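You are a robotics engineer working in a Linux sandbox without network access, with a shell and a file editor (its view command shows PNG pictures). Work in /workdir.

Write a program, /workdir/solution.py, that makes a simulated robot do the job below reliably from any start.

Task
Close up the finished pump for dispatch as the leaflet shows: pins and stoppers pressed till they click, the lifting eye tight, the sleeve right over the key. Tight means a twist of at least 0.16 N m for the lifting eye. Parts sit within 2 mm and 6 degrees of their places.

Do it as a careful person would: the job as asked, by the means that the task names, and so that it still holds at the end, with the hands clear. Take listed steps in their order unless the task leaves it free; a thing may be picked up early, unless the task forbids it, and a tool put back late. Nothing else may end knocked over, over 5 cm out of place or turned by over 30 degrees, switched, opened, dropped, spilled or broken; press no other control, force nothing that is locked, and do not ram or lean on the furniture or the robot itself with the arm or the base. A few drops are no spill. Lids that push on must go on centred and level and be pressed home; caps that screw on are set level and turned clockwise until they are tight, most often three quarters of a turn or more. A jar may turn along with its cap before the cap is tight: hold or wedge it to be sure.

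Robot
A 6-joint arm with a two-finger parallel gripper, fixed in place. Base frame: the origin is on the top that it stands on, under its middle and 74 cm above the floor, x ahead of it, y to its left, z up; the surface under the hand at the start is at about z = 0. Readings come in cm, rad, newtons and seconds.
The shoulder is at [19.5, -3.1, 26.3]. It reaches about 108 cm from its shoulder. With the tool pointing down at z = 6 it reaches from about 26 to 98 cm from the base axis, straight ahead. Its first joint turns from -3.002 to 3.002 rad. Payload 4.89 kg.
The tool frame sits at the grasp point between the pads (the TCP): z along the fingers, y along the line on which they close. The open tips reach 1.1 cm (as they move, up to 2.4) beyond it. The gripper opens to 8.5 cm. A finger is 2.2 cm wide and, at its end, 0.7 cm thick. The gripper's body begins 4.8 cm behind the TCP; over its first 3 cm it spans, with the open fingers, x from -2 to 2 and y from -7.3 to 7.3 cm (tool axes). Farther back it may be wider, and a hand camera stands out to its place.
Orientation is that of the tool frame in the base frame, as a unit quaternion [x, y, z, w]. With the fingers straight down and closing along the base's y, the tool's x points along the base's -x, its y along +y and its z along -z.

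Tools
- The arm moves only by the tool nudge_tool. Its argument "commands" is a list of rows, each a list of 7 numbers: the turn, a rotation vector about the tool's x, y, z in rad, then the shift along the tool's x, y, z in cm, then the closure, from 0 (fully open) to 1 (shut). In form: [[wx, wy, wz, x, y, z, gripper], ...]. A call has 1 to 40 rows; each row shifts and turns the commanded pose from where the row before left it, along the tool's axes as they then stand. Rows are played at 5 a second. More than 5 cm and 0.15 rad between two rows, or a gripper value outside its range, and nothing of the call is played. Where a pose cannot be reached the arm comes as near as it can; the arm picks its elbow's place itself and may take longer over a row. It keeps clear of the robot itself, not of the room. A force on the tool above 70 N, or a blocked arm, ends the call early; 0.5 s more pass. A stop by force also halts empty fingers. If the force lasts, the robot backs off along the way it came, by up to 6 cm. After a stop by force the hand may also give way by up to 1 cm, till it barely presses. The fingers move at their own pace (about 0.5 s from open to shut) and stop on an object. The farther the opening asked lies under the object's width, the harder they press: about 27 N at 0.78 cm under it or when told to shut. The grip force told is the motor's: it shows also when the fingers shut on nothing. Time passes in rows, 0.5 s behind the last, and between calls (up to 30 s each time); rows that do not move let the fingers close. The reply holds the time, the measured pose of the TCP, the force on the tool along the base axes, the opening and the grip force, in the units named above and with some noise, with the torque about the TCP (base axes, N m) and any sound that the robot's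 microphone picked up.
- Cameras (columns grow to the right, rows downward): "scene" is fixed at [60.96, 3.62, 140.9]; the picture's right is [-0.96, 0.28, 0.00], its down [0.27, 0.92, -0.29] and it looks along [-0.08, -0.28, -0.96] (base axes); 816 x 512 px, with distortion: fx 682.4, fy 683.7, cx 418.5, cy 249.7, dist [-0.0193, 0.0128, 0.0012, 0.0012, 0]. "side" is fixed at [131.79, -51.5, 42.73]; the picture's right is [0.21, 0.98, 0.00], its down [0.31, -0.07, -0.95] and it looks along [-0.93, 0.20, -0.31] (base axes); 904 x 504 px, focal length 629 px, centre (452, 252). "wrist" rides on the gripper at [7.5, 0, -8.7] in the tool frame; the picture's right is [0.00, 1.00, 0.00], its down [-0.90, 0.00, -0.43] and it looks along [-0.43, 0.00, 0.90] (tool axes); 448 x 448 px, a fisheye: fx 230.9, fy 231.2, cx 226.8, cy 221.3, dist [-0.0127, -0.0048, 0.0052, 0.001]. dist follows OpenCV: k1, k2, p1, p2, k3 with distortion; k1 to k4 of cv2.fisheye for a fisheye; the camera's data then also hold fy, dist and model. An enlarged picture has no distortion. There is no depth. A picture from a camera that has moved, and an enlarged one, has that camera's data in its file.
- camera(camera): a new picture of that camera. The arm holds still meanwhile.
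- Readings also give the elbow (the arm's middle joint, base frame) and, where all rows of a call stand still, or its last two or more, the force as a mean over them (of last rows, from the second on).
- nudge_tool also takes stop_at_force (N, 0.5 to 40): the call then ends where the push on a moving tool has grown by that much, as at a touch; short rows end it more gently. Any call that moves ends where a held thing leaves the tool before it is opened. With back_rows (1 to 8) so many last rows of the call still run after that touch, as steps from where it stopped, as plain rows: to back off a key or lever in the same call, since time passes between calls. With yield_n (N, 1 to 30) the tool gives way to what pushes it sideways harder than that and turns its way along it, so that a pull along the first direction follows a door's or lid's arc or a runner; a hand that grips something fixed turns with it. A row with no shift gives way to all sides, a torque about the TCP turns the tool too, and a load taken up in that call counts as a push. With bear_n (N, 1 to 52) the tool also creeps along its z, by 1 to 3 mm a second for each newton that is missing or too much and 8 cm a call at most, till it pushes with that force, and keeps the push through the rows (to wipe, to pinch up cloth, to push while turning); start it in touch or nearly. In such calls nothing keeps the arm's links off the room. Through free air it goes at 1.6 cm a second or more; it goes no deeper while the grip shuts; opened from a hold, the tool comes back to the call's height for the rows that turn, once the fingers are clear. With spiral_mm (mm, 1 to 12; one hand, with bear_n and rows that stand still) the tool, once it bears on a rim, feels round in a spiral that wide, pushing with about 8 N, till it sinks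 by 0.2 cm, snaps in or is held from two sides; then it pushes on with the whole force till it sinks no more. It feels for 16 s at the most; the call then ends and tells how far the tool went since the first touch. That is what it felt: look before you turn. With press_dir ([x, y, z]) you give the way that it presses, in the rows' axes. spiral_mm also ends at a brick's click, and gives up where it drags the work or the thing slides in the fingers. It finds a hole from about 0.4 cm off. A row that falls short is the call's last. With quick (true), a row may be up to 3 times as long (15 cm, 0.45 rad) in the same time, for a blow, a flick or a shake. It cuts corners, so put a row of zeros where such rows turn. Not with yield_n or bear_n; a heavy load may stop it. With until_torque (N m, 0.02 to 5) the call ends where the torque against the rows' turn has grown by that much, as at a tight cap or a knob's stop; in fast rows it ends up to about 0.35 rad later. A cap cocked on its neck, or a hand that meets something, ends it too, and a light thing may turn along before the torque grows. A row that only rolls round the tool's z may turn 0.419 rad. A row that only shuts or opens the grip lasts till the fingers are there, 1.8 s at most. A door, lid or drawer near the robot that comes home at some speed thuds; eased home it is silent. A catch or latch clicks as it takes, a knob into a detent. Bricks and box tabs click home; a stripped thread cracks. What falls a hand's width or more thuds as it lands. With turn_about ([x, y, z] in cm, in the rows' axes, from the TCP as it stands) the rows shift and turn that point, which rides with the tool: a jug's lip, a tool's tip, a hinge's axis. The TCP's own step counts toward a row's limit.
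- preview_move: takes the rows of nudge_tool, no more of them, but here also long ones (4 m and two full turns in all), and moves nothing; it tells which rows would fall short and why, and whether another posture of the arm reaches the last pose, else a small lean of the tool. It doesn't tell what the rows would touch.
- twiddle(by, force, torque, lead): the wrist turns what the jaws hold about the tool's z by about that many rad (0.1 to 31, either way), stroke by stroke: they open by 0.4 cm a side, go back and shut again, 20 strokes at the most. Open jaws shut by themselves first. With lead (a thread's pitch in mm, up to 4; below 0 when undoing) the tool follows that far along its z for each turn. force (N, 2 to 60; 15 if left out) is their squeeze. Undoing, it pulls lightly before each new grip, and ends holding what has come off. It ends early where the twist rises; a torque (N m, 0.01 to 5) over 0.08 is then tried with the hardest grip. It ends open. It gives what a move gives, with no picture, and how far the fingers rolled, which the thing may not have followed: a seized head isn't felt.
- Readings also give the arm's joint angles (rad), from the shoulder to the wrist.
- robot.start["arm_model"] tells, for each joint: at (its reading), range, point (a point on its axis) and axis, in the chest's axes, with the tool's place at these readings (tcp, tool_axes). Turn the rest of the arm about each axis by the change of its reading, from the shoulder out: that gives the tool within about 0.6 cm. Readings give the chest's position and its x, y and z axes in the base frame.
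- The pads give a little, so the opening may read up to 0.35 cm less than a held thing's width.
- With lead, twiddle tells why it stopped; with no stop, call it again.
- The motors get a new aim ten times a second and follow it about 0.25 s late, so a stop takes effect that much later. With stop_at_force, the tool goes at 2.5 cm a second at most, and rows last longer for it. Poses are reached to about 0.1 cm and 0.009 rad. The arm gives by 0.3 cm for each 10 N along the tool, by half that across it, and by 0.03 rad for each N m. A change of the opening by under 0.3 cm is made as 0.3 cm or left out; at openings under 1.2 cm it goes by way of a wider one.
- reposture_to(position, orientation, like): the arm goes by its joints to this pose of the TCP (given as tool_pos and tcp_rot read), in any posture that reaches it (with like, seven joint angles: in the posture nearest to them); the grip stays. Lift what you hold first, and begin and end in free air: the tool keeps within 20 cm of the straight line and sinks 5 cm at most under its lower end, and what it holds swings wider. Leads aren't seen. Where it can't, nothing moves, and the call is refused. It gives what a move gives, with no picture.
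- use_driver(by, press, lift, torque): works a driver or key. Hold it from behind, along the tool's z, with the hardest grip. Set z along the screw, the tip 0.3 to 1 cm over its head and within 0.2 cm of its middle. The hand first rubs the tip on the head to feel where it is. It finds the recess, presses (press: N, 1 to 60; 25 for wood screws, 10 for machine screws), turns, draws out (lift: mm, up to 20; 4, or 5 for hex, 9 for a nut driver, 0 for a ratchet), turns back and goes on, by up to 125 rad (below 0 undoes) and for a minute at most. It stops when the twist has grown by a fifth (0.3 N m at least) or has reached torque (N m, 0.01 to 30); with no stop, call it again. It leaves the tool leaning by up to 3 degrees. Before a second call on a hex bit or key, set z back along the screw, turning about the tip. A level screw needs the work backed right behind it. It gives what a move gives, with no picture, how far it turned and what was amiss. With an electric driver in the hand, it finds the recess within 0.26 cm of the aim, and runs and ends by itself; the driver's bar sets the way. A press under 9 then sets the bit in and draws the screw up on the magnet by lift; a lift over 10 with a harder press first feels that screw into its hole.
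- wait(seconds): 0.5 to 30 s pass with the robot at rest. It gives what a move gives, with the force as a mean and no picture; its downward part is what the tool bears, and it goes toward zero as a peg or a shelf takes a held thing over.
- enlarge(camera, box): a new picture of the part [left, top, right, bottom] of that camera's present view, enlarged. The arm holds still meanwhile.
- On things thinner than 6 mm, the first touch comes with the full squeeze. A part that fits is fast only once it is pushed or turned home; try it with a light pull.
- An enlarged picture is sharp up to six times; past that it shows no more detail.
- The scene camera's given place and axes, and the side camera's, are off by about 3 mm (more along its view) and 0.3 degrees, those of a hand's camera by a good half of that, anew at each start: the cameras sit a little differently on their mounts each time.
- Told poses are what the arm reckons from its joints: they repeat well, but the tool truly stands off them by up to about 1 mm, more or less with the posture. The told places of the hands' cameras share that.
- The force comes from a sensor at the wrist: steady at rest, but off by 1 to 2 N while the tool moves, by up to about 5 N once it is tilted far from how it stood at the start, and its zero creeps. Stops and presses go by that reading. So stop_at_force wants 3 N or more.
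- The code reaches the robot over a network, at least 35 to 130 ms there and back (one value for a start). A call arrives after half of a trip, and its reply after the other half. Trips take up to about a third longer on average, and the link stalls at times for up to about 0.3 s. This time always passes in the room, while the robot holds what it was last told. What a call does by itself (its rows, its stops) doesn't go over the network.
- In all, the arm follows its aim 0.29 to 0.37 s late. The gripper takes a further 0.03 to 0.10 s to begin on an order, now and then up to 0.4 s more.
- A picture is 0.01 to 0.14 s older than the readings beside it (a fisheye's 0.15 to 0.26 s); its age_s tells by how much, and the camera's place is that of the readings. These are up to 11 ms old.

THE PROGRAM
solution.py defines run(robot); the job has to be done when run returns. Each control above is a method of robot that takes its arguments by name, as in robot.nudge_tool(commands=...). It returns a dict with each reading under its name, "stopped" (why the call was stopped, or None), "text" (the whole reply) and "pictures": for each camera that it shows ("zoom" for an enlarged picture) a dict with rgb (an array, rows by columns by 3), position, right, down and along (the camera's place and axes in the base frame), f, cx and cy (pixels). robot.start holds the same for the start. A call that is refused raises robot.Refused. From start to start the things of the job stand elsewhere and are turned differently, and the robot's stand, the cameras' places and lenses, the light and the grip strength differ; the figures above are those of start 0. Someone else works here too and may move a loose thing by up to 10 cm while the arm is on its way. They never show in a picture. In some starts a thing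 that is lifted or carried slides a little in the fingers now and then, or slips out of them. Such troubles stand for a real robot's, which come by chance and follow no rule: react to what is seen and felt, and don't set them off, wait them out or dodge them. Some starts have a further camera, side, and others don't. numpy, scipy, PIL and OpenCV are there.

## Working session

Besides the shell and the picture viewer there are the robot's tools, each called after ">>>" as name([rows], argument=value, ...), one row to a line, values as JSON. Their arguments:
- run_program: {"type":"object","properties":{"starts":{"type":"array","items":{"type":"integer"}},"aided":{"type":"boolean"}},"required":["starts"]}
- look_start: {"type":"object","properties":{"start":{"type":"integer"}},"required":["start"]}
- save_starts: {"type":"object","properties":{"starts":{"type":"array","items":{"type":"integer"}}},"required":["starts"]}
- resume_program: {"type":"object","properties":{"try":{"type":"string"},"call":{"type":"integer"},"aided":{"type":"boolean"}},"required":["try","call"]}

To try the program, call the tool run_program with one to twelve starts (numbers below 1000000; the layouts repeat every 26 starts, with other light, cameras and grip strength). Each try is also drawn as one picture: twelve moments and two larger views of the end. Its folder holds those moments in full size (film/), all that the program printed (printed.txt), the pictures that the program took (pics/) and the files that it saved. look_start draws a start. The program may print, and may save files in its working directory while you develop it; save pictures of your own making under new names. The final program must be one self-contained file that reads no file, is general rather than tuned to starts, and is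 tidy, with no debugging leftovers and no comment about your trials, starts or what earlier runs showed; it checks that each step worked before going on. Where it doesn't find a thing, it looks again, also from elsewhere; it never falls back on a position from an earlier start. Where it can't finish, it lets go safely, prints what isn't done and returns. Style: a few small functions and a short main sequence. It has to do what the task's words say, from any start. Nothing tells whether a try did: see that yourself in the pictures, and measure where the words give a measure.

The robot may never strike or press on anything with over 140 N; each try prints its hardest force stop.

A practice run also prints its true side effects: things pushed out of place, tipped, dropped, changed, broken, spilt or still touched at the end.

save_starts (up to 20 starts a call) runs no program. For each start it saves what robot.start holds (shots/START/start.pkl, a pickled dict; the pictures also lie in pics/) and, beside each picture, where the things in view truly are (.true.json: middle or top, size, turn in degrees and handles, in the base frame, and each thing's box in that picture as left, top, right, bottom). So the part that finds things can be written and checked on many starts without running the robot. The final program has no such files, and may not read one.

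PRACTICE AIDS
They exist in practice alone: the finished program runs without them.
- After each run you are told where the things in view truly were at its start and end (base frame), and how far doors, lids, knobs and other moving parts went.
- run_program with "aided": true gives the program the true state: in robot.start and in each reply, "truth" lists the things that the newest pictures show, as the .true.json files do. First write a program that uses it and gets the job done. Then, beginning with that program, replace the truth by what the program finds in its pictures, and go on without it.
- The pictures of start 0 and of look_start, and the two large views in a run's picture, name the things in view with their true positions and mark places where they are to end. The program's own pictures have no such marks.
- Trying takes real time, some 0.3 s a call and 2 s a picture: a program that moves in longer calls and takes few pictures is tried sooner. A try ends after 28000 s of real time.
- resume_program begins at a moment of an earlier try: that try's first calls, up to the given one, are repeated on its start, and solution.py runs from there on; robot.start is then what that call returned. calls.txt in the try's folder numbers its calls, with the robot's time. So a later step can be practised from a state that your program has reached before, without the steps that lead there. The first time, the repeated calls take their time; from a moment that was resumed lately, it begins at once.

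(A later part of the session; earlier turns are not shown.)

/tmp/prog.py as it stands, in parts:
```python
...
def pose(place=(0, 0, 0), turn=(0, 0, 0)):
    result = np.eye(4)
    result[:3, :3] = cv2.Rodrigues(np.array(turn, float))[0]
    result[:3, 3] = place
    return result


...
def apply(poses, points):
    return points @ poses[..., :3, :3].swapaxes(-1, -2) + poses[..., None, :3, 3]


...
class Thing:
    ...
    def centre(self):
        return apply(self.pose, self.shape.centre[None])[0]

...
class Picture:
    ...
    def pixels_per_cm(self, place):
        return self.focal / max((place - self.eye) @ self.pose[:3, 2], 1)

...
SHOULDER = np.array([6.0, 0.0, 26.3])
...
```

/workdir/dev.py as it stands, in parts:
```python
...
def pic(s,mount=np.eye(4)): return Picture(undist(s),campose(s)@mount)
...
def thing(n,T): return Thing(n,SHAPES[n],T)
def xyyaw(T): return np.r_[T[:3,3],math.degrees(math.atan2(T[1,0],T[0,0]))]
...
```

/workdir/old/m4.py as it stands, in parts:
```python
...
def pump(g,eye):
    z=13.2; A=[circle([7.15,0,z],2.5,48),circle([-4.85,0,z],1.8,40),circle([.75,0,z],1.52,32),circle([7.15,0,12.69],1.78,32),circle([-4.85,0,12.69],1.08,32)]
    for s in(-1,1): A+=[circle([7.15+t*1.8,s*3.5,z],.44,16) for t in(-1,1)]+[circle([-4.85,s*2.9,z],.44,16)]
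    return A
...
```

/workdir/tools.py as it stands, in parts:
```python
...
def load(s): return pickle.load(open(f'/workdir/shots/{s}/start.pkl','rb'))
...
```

```bash
cd /workdir; cat dev.py; cat lay.py; cat t8.py
```

```text
"""offline helpers: loads the program's modules into one namespace"""
import glob,pickle,json,sys,time
_src=''.join(open(f).read() for f in sorted(glob.glob('/workdir/src/[a-w]_*.py')))
open('/tmp/prog.py','w').write(_src)
exec(compile(_src,'/tmp/prog.py','exec'))
from tools import load,truth,sheet
np.set_printoptions(precision=3,suppress=True,linewidth=170)
def campose(s): return frame(s['right'],s['along'],s['position'])
def undist(s):
    s=dict(s)
    if 'dist' in s:
        K=np.array([[s['f'],0,s['cx']-.5],[0,s['fy'],s['cy']-.5],[0,0,1]]); K2=K.copy(); K2[1,1]=s['f']
        s['rgb']=cv2.undistort(s['rgb'],K,np.array(s['dist']),None,K2)
    return s
def pic(s,mount=np.eye(4)): return Picture(undist(s),campose(s)@mount)
def draw(p,things,screens=(),k=1,box=None):
    im=cv2.resize(p.rgb.astype(np.uint8),None,fx=k,fy=k,interpolation=cv2.INTER_CUBIC)
    for t in things:
        for m in p.project(outline([t],p,[s for s in screens if s is not t]).mean(1)):
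            if np.all(np.abs(m)<5000): cv2.circle(im,tuple(int(v) for v in np.round((m*k-0.5)*16)),12,(0,255,0),-1,cv2.LINE_AA,4)
    if box is not None:
        c=(p.project(things[0].centre)*k).astype(int); im=cv2.getRectSubPix(im,(box,box),(float(c[0]),float(c[1])))
    return im
def label(im,t):
    im=np.ascontiguousarray(im); cv2.putText(im,str(t),(4,14),0,0.45,(255,0,255),1); return im
def thing(n,T): return Thing(n,SHAPES[n],T)
def xyyaw(T): return np.r_[T[:3,3],math.degrees(math.atan2(T[1,0],T[0,0]))]
def oldlog(r): return pickle.load(open(glob.glob(f'/workdir/runs/{int(r):03d}_*/log.pkl')[0],'rb'))
from dev import *
F=pickle.load(open('fix.pkl','rb'))
NM={'large port seal':'large seal','small port seal':'small seal','large port cover':'large cover','small port cover':'small cover','shaft key':'key','shaft sleeve':'sleeve','push pin':'pin','dust stopper':'stopper','lifting eye':'eye'}
def from_truth(t):
    n=NM[t['name']]; y=math.radians(t['yaw']); ti=math.radians(t['tilt']); sh=SHAPES[n]
    if n=='sleeve': R=pose(turn=(y+PI)*Z)@pose(turn=LYING)
    elif ti>.5: R=pose(turn=(y-PI/2)*Z)@pose(turn=ti*Y)
    elif n=='eye': R=pose(turn=(y-PI/2)*Z)
    else: R=pose(turn=y*Z)
    return thing(n,pose(np.array(t['centre'])-apply(R,sh.centre[None])[0])@R)
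def layout(s):
    T={}
    for c in('scene','side','wrist'):
        for t in truth(s,c):
            if t['name'] in NM: T[(t['name'],tuple(t['centre']))]=t
    parts=[from_truth(t) for t in T.values()]
    for p in parts:
        if abs(p.pose[2,2])<.5: p.pose=pose(-apply(p.pose,p.shape.corners)[:,2].min()*Z)@p.pose
    k=[p for p in parts if p.name=='key'][0]; rest=thing('rest',k.pose@pose((-6.2,0,0))); rest.pose[2,3]=0
    pump=thing('pump',F[s][0].copy()); pump.pose[2,3]=0; lf=thing('leaflet',F[s][1].copy()); lf.pose[2,3]=0
    p=pic(load(s)['pictures']['scene']); C=[]
    for sp in spots(p,SHAPES['rack'],BLUE,2):
        if norm(sp-pump.centre)<40 and norm(sp-rest.centre)>8:
            t=search([thing('rack',pose(sp*[1,1,0])@r) for r in spins(90)],p,3); m,_=align([t],[p],pose(t.centre),[1,1,.01,0,0,.05],.5); t=t.at(m@t.pose); C.append((match(t,p),t))
    rack=max(C,key=lambda c:c[0])[1]
    up=[q for q in parts if q.name in('pin','eye') and q.pose[2,2]>.9]
    if up:
        H=apply(rack.pose,np.array([(*h,2.1) for h in RACK_HOLES+[(5.7,0),(5.7,2),(5.7,-2),(-5.7,0)]])); d=up[0].pose[:3,3]-H; rack.pose=pose(d[norm(d,axis=1).argmin()]*[1,1,0])@rack.pose
    return pump,lf,rest,rack,parts
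if __name__=='__main__':
    out={s:[(t.name,t.pose) for t in (lambda a:[*a[:4],*a[4]])(layout(s))] for s in range(26)}
    pickle.dump(out,open('lay.pkl','wb')); print([len(v) for v in out.values()])
from dev import *
LAY=pickle.load(open('lay.pkl','rb'))
def tilt(T): return round(math.degrees(math.acos(np.clip(-T[2,2],-1,1))))
for s in eval(sys.argv[1]):
    A=[thing(*a) for a in LAY[s]]; pump=A[0]; t0=time.time(); line=[]; done=[]
    for seat in SEATS:
        goals=pump.pose@seat.pose@spins(seat.fold); C=[]
        cands=[p for p in A if p.name==seat.name and p not in done]
        for p in cands[:]:
            others=[STAND]+[t for t in A if t is not p]; pl=direct_plan(p,goals,others); C.append((pl.cost if pl else 1e3,p,pl,others))
        if not C: line.append(seat.name+' MISSING'); continue
        c,p,pl,others=min(C,key=lambda c:c[0]); r=norm(p.centre[:2]-SHOULDER[:2])
        if pl: line.append(f"{seat.name[0]}{seat.name.split()[-1][:2]} {c:.1f}({tilt(p.pose@pl.grip)},{tilt(pl.goal@pl.grip)})")
        else: line.append(f"{seat.name.upper()} NONE r{r:.0f} g{len(ranked_grasps(p,others,()))}")
        p.pose=goals[0]; done.append(p)
    print(s,' '.join(line),f'{time.time()-t0:.0f}s',flush=True)
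```

View /workdir/start0/pics/000_scene.png

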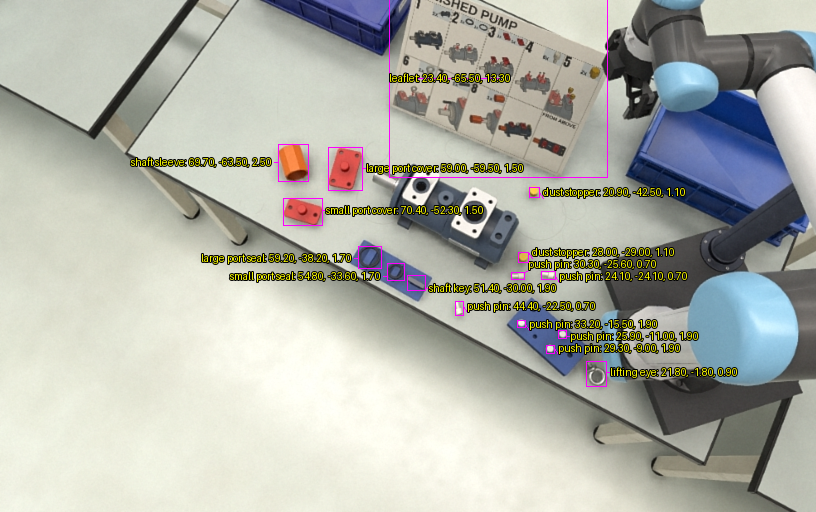

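```bash
cd /workdir; cat tools.py; cat t6.py; cat t7.py; cat t5.py; ls runs runs/*; cat shots/0/pics/000_scene.true.json | head -c 2500
```

```text
import pickle, json, numpy as np, cv2
def load(s): return pickle.load(open(f'/workdir/shots/{s}/start.pkl','rb'))
def truth(s,c='scene'): return json.load(open(f'/workdir/shots/{s}/pics/000_{c}.true.json'))['things']
def sheet(ims,cols,path):
    h=max(i.shape[0] for i in ims); w=max(i.shape[1] for i in ims)
    rows=(len(ims)+cols-1)//cols
    out=np.zeros((rows*h,cols*w,3),np.uint8)
    for k,i in enumerate(ims):
        out[k//cols*h:k//cols*h+i.shape[0],k%cols*w:k%cols*w+i.shape[1]]=i
    cv2.imwrite(path,out[...,::-1])
def proj(p,P):
    d=np.asarray(P,float)-p['position']; z=d@p['along']; x=d@p['right']/z; y=d@p['down']/z
    if p.get('model')=='fisheye':
        r=np.hypot(x,y)+1e-9; t=np.arctan2(r*np.abs(z),z); k=p['dist']; s=t*(1+k[0]*t**2+k[1]*t**4+k[2]*t**6+k[3]*t**8)/r*np.sign(z); x,y=x*s,y*s
    elif 'dist' in p:
        k1,k2,p1,p2,k3=p['dist']; r=x*x+y*y; s=1+k1*r+k2*r*r+k3*r**3
        x,y=x*s+2*p1*x*y+p2*(r+2*x*x),y*s+p1*(r+2*y*y)+2*p2*x*y
    return np.stack([p['cx']+p['f']*x,p['cy']+p.get('fy',p['f'])*y],-1)
def ortho(p,o,ex,ey,u0,u1,v0,v1,res,grid=1):
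    us=np.arange(u0,u1,res); vs=np.arange(v1,v0,-res)
    P=np.array(o)+us[None,:,None]*np.array(ex)+vs[:,None,None]*np.array(ey)
    uv=(proj(p,P)-0.5).astype(np.float32)
    im=cv2.remap(p['rgb'],uv[...,0],uv[...,1],cv2.INTER_CUBIC)
    if grid:
        ov=im.copy()
        for u in np.arange(np.ceil(u0),u1,grid):
            c=int(round((u-u0)/res)); cv2.line(ov,(c,0),(c,len(vs)),(0,255,0),1); cv2.putText(im,f'{u:g}',(c+2,12),0,0.4,(255,0,255),1); cv2.putText(ov,f'{u:g}',(c+2,12),0,0.4,(255,0,255),1)
        for v in np.arange(np.ceil(v0),v1,grid):
            r=int(round((v1-v)/res)); cv2.line(ov,(0,r),(len(us),r),(0,255,0),1); cv2.putText(im,f'{v:g}',(2,r-2),0,0.4,(255,0,255),1); cv2.putText(ov,f'{v:g}',(2,r-2),0,0.4,(255,0,255),1)
        im=cv2.addWeighted(im,0.7,ov,0.3,0)
    return im
from dev import *
ims=[]; out={}
for s in range(26):
    p=pic(load(s)['pictures']['scene']); res=[]; t0=time.time(); line=''
    for n,reach in(('pump',7),('leaflet',10)):
        sh=SHAPES[n]; S=spots(p,sh,detailed,13); C=[]
        for sp in S[:4]:
            t=search([thing(n,pose(sp*[1,1,0])@r) for r in spins(90)],p,reach)
            m,_=align([t],[p],pose(t.centre),[1,1,.3,0,0,.05],1.0); t=t.at(m@t.pose); C.append((match(t,p),t,norm((t.centre-sp)[:2])))
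        b=max(C,key=lambda c:c[0]); res.append(b[1]); line+=f' {n} {len(S)} {np.array([c[0] for c in C]).round(2)} d{b[2]:.1f}'
    out[s]=[t.pose for t in res]
    print(s,line,xyyaw(res[0].pose).round(1),xyyaw(inv(res[0].pose)@res[1].pose).round(1),round(time.time()-t0,1))
    ims.append(label(cv2.resize(draw(p,res),None,fx=.6,fy=.6,interpolation=cv2.INTER_AREA),s))
pickle.dump(out,open('fix.pkl','wb'))
sheet(ims[:12],4,'v/a.png')
from dev import *
ims=[]; F=pickle.load(open('fix.pkl','rb')); F[10][0]=pose((55,.5,0))
for s in range(26):
    p=pic(load(s)['pictures']['scene']); t0=time.time(); pump=thing('pump',F[s][0]); C=[]
    for side in spins(2):
        G=[thing('leaflet',pump.pose@side@pose((x,y,0),a*Z)) for x in (-12,-4,4,12) for y in (18,26,34,42) for a in np.arange(-.48,.49,.06)]
        t=search(G,p,5.5); m,_=align([t],[p],pose(t.centre),[1,1,.3,0,0,.05],.7); t=t.at(m@t.pose); C.append((match(t,p),t))
    b=max(C,key=lambda c:c[0]); F[s][1]=b[1].pose
    print(s,np.array([c[0] for c in C]).round(2),xyyaw(inv(pump.pose)@b[1].pose).round(1),round(time.time()-t0,1),[(np.round(b[1].pose[:2,3]-t['centre'][:2],1)) for t in truth(s) if t['name']=='leaflet'])
pickle.dump(F,open('fix.pkl','wb'))
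from dev import *
import collections
D=collections.defaultdict(list)
for s in range(26):
    p=pic(load(s)['pictures']['scene']); Lg=np.log(p.rgb+10); ref=np.percentile(Lg.reshape(-1,3),60,axis=0); Lg-=ref
    for t in truth(s):
        c=np.array(t['centre'],float); n=t['name']
        if 'cover' in n: c[2]=1.3
        if n=='pin stand': c[2]=2.2
        if n=='push pin': n+=' up' if c[2]>1 else ''
        if p.shows(c[None])[0]:
            u,v=p.project(c).astype(int); x=Lg[v-1:v+1,u-1:u+1].reshape(-1,3).mean(0); D[n].append([x[0]-x[1],x[2]-x[1],x[1]])
for n,v in D.items(): print(n,len(v),*np.percentile(v,[10,50,90],axis=0).T.round(2))
runs:
003_start0
004_start0
005_start22
006_start7
007_start7
008_start7
009_start22
010_start22

runs/003_start0:
calls.txt
film
film.png
pics
printed.txt
solution.py

runs/004_start0:
calls.txt
film
film.png
pics
printed.txt
solution.py

runs/005_start22:
calls.txt
film
film.png
log.pkl
pics
printed.txt
solution.py

runs/006_start7:
calls.txt
film
film.png
log.pkl
pics
printed.txt
solution.py

runs/007_start7:
calls.txt
film
film.png
log.pkl
pics
printed.txt
solution.py

runs/008_start7:
calls.txt
film
film.png
log.pkl
pics
printed.txt
solution.py

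runs/009_start22:
calls.txt
film
film.png
pics
printed.txt
solution.py

runs/010_start22:
calls.txt
film
film.png
pics
prev.pkl
printed.txt
solution.py
{"time_s": 0.0, "things": [{"name": "large port seal", "centre": [59.2, -38.2, 1.7], "size": [4.7, 4.7, 0.5], "yaw": 134.0, "tilt": 0, "foot_top_z": [1.4, 1.9], "box": [358, 246, 381, 268]}, {"name": "large port cover", "centre": [59.0, -59.5, 1.5], "size": [5.6, 9.2, 2.9], "yaw": -29.0, "tilt": 0, "foot_top_z": [0.0, 2.9], "box": [328, 147, 362, 190]}, {"name": "small port seal", "centre": [54.8, -33.6, 1.7], "size": [3.4, 3.4, 0.5], "yaw": 134.0, "tilt": 0, "foot_top_z": [1.4, 1.9], "box": [387, 263, 404, 280]}, {"name": "small port cover", "centre": [70.4, -52.3, 1.5], "size": [4.4, 7.8, 2.9], "yaw": -124.0, "tilt": 0, "foot_top_z": [0.0, 2.9], "box": [283, 198, 322, 225]}, {"name": "shaft key", "centre": [51.4, -30.0, 1.9], "size": [4.0, 1.0, 0.9], "yaw": 134.0, "tilt": 0, "foot_top_z": [1.4, 2.3], "box": [407, 275, 425, 290]}, {"name": "shaft sleeve", "centre": [69.7, -63.5, 2.5], "size": [6.3, 5.0, 5.0], "yaw": 92.0, "tilt": 0, "foot_top_z": [0.0, 5.0], "box": [278, 144, 308, 181]}, {"name": "push pin", "centre": [33.2, -15.5, 1.9], "size": [1.4, 1.4, 2.8], "yaw": 120.0, "tilt": 0, "foot_top_z": [0.5, 3.3], "box": [517, 320, 525, 327]}, {"name": "push pin", "centre": [44.4, -22.5, 0.7], "size": [1.4, 1.4, 2.8], "yaw": 177.0, "tilt": 90, "foot_top_z": [-0.2, 1.5], "box": [455, 301, 463, 315]}, {"name": "push pin", "centre": [29.3, -9.0, 1.9], "size": [1.4, 1.4, 2.8], "yaw": 120.0, "tilt": 0, "foot_top_z": [0.5, 3.3], "box": [546, 345, 554, 353]}, {"name": "push pin", "centre": [30.3, -25.6, 0.7], "size": [1.4, 1.4, 2.8], "yaw": -105.0, "tilt": 90, "foot_top_z": [-0.2, 1.5], "box": [511, 272, 524, 279]}, {"name": "push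 pin", "centre": [24.1, -24.1, 0.7], "size": [1.4, 1.4, 2.8], "yaw": -118.0, "tilt": 90, "foot_top_z": [-0.2, 1.5], "box": [541, 271, 555, 279]}, {"name": "push pin", "centre": [25.9, -11.0, 1.9], "size": [1.4, 1.4, 2.8], "yaw": 120.0, "tilt": 0, "foot_top_z": [0.5, 3.3], "box": [558, 330, 566, 338]}, {"name": "dust stopper", "centre": [20.9, -42.5, 1.1], "size": [2.0, 2.0, 2.2], "yaw": 18.0, "tilt": 0, "foot_top_z": [0.0, 2.2], "box": [529, 187, 539, 197]}, {"name": "dust stopper", "centre": [28.0, -29.0, 1.1], "size": [2.0, 2.0, 2.2], "yaw": -142.0, "tilt": 0, "foot_top_z": [0.0, 2.2], "box": [518, 252, 528, 262]}, {"name": "lifting eye", "centre": [21.8, -1.8, 0.9], "size": [4.1, 2.4, 5.4], "yaw": 16.0, "tilt": 103, "foot_top_z": [-0.9, 2.7], "box": [586, 361, 606, 386]}, {"name": "leaflet", "centre": [23.4, -65.5, 13.3], "size": [42.0
```

```bash
cd /workdir; export OPENBLAS_NUM_THREADS=1; cat > /tmp/q.py <<'E'
from dev import *
LAY=pickle.load(open('lay.pkl','rb'))
P=[]
for s in range(26):
    A=[thing(*a) for a in LAY[s]]; pump=A[0]; sc=load(s)['pictures']['scene']; st=load(s)
    loc=np.array([apply(inv(pump.pose),t.centre[None])[0] for t in A[2:]]); P.append(loc)
    d=pump.pose[:3,3]-SHOULDER; c=np.array(sc['position'])-SHOULDER; t=np.array(st['tool_pos'])-SHOULDER
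    p=pic(sc)
    print(s,'pump r%.0f az%.2f'%(norm(d[:2]),math.atan2(d[1],d[0])),'cam r%.0f az%.2f z%.0f'%(norm(c[:2]),math.atan2(c[1],c[0]),c[2]+26),'ppc %.1f'%p.pixels_per_cm(pump.centre),p.size,'tool az%.2f z%.0f'%(math.atan2(t[1],t[0]),t[2]+26.3),loc[:,:2].min(0).round(),loc[:,:2].max(0).round(),len(A),xyyaw(inv(pump.pose)@A[1].pose).round())
E
python /tmp/q.py 2>&1 || PYTHONPATH=. python /tmp/q.py
```

```text
0 pump r56 az-0.87 cam r55 az0.07 z141 ppc 4.8 [816 512] tool az-1.49 z34 [-34. -16.] [43. 15.] 19 [-3. 29.  0.  3.]
1 pump r50 az0.12 cam r57 az-0.39 z106 ppc 5.4 [816 512] tool az-0.79 z36 [-31. -16.] [35. 10.] 19 [-2. 28.  0. 21.]
2 pump r60 az1.50 cam r80 az1.81 z102 ppc 5.9 [816 512] tool az1.96 z35 [-26. -14.] [36. 12.] 19 [-3. 27.  0.  5.]
3 pump r55 az0.11 cam r65 az0.20 z108 ppc 4.8 [816 512] tool az-0.29 z30 [-29. -15.] [39. 12.] 19 [ 3. 32.  0. 21.]
4 pump r56 az-0.88 cam r50 az-0.14 z108 ppc 5.5 [816 512] tool az-1.13 z38 [-35. -16.] [40.  6.] 19 [ 1. 25.  0. -1.]
5 pump r49 az-0.09 cam r83 az-0.42 z106 ppc 5.1 [816 512] tool az0.14 z33 [-33. -16.] [43. 17.] 19 [  6.  35.   0. -16.]
6 pump r55 az-0.17 cam r97 az-0.42 z105 ppc 4.8 [816 512] tool az0.30 z38 [-28. -17.] [40. 14.] 19 [-1. 36.  0.  1.]
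7 pump r49 az-0.09 cam r74 az-0.28 z103 ppc 5.6 [816 512] tool az-0.90 z33 [-25. -17.] [33. 16.] 19 [-6. 34.  0.  3.]
8 pump r56 az-0.67 cam r54 az-1.04 z107 ppc 4.8 [816 512] tool az-1.48 z35 [-27. -18.] [35. 13.] 19 [ 1. 35.  0.  8.]
9 pump r55 az-0.17 cam r70 az-0.76 z108 ppc 5.3 [816 512] tool az0.36 z31 [-40. -18.] [40. 11.] 19 [ -2.  33.   0. -14.]
10 pump r49 az0.01 cam r79 az-0.52 z101 ppc 5.7 [816 512] tool az-0.29 z40 [-34. -18.] [34. 10.] 19 [-2. 24.  0. -9.]
11 pump r58 az-1.04 cam r69 az-0.36 z106 ppc 6.3 [816 512] tool az-1.17 z34 [-38. -17.] [39. 12.] 19 [-7. 23.  0.  3.]
12 pump r55 az-0.18 cam r91 az0.32 z135 ppc 4.9 [816 512] tool az-0.56 z30 [-35. -17.] [35. 10.] 19 [ -1.  33.   0. -21.]
13 pump r56 az-0.68 cam r64 az-1.25 z108 ppc 5.4 [816 512] tool az-0.49 z37 [-25. -19.] [48. 15.] 19 [ 3. 27.  0. -4.]
14 pump r55 az-0.18 cam r71 az-0.21 z112 ppc 4.6 [816 512] tool az0.57 z31 [-33. -17.] [45. 16.] 19 [-4. 28.  0. -3.]
15 pump r54 az-0.16 cam r88 az-0.30 z108 ppc 4.1 [816 512] tool az-0.07 z31 [-35. -20.] [40. 10.] 19 [ 4. 32.  0. 19.]
16 pump r55 az0.11 cam r73 az0.09 z111 ppc 5.1 [816 512] tool az0.70 z32 [-39. -19.] [39.  9.] 19 [ 2. 19.  0. -0.]
17 pump r56 az-0.77 cam r73 az-1.18 z110 ppc 5.4 [816 512] tool az-0.60 z36 [-36. -16.] [44. 12.] 19 [ -1.  28.   0. -19.]
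18 pump r55 az-0.18 cam r56 az-0.68 z111 ppc 5.8 [816 512] tool az-0.82 z38 [-41. -18.] [40.  8.] 19 [ 7. 33.  0.  1.]
19 pump r55 az-0.18 cam r70 az-0.53 z108 ppc 5.1 [816 512] tool az0.49 z34 [-33. -20.] [43. 15.] 19 [-6. 33.  0.  4.]
20 pump r55 az-0.19 cam r80 az-0.22 z142 ppc 5.0 [816 512] tool az0.09 z35 [-31. -17.] [34. 14.] 19 [-6. 33.  0. -5.]
21 pump r56 az-0.88 cam r65 az-0.45 z110 ppc 5.2 [816 512] tool az-1.00 z33 [-40. -15.] [37.  7.] 19 [ 1. 29.  0.  2.]
22 pump r55 az-0.18 cam r91 az-0.48 z106 ppc 4.8 [816 512] tool az-0.67 z39 [-30. -16.] [43. 17.] 19 [-4. 33.  0. -9.]
23 pump r55 az0.19 cam r59 az0.53 z143 ppc 5.0 [816 512] tool az-0.14 z33 [-33. -17.] [41.  9.] 19 [-7. 20.  0. -9.]
24 pump r47 az1.00 cam r58 az0.62 z107 ppc 5.2 [816 512] tool az1.72 z30 [-28. -17.] [43. 13.] 19 [-5. 31.  0.  7.]
25 pump r58 az1.04 cam r52 az0.67 z109 ppc 5.8 [816 512] tool az0.52 z37 [-24. -17.] [46. 13.] 19 [-3. 32.  0.  9.]
```

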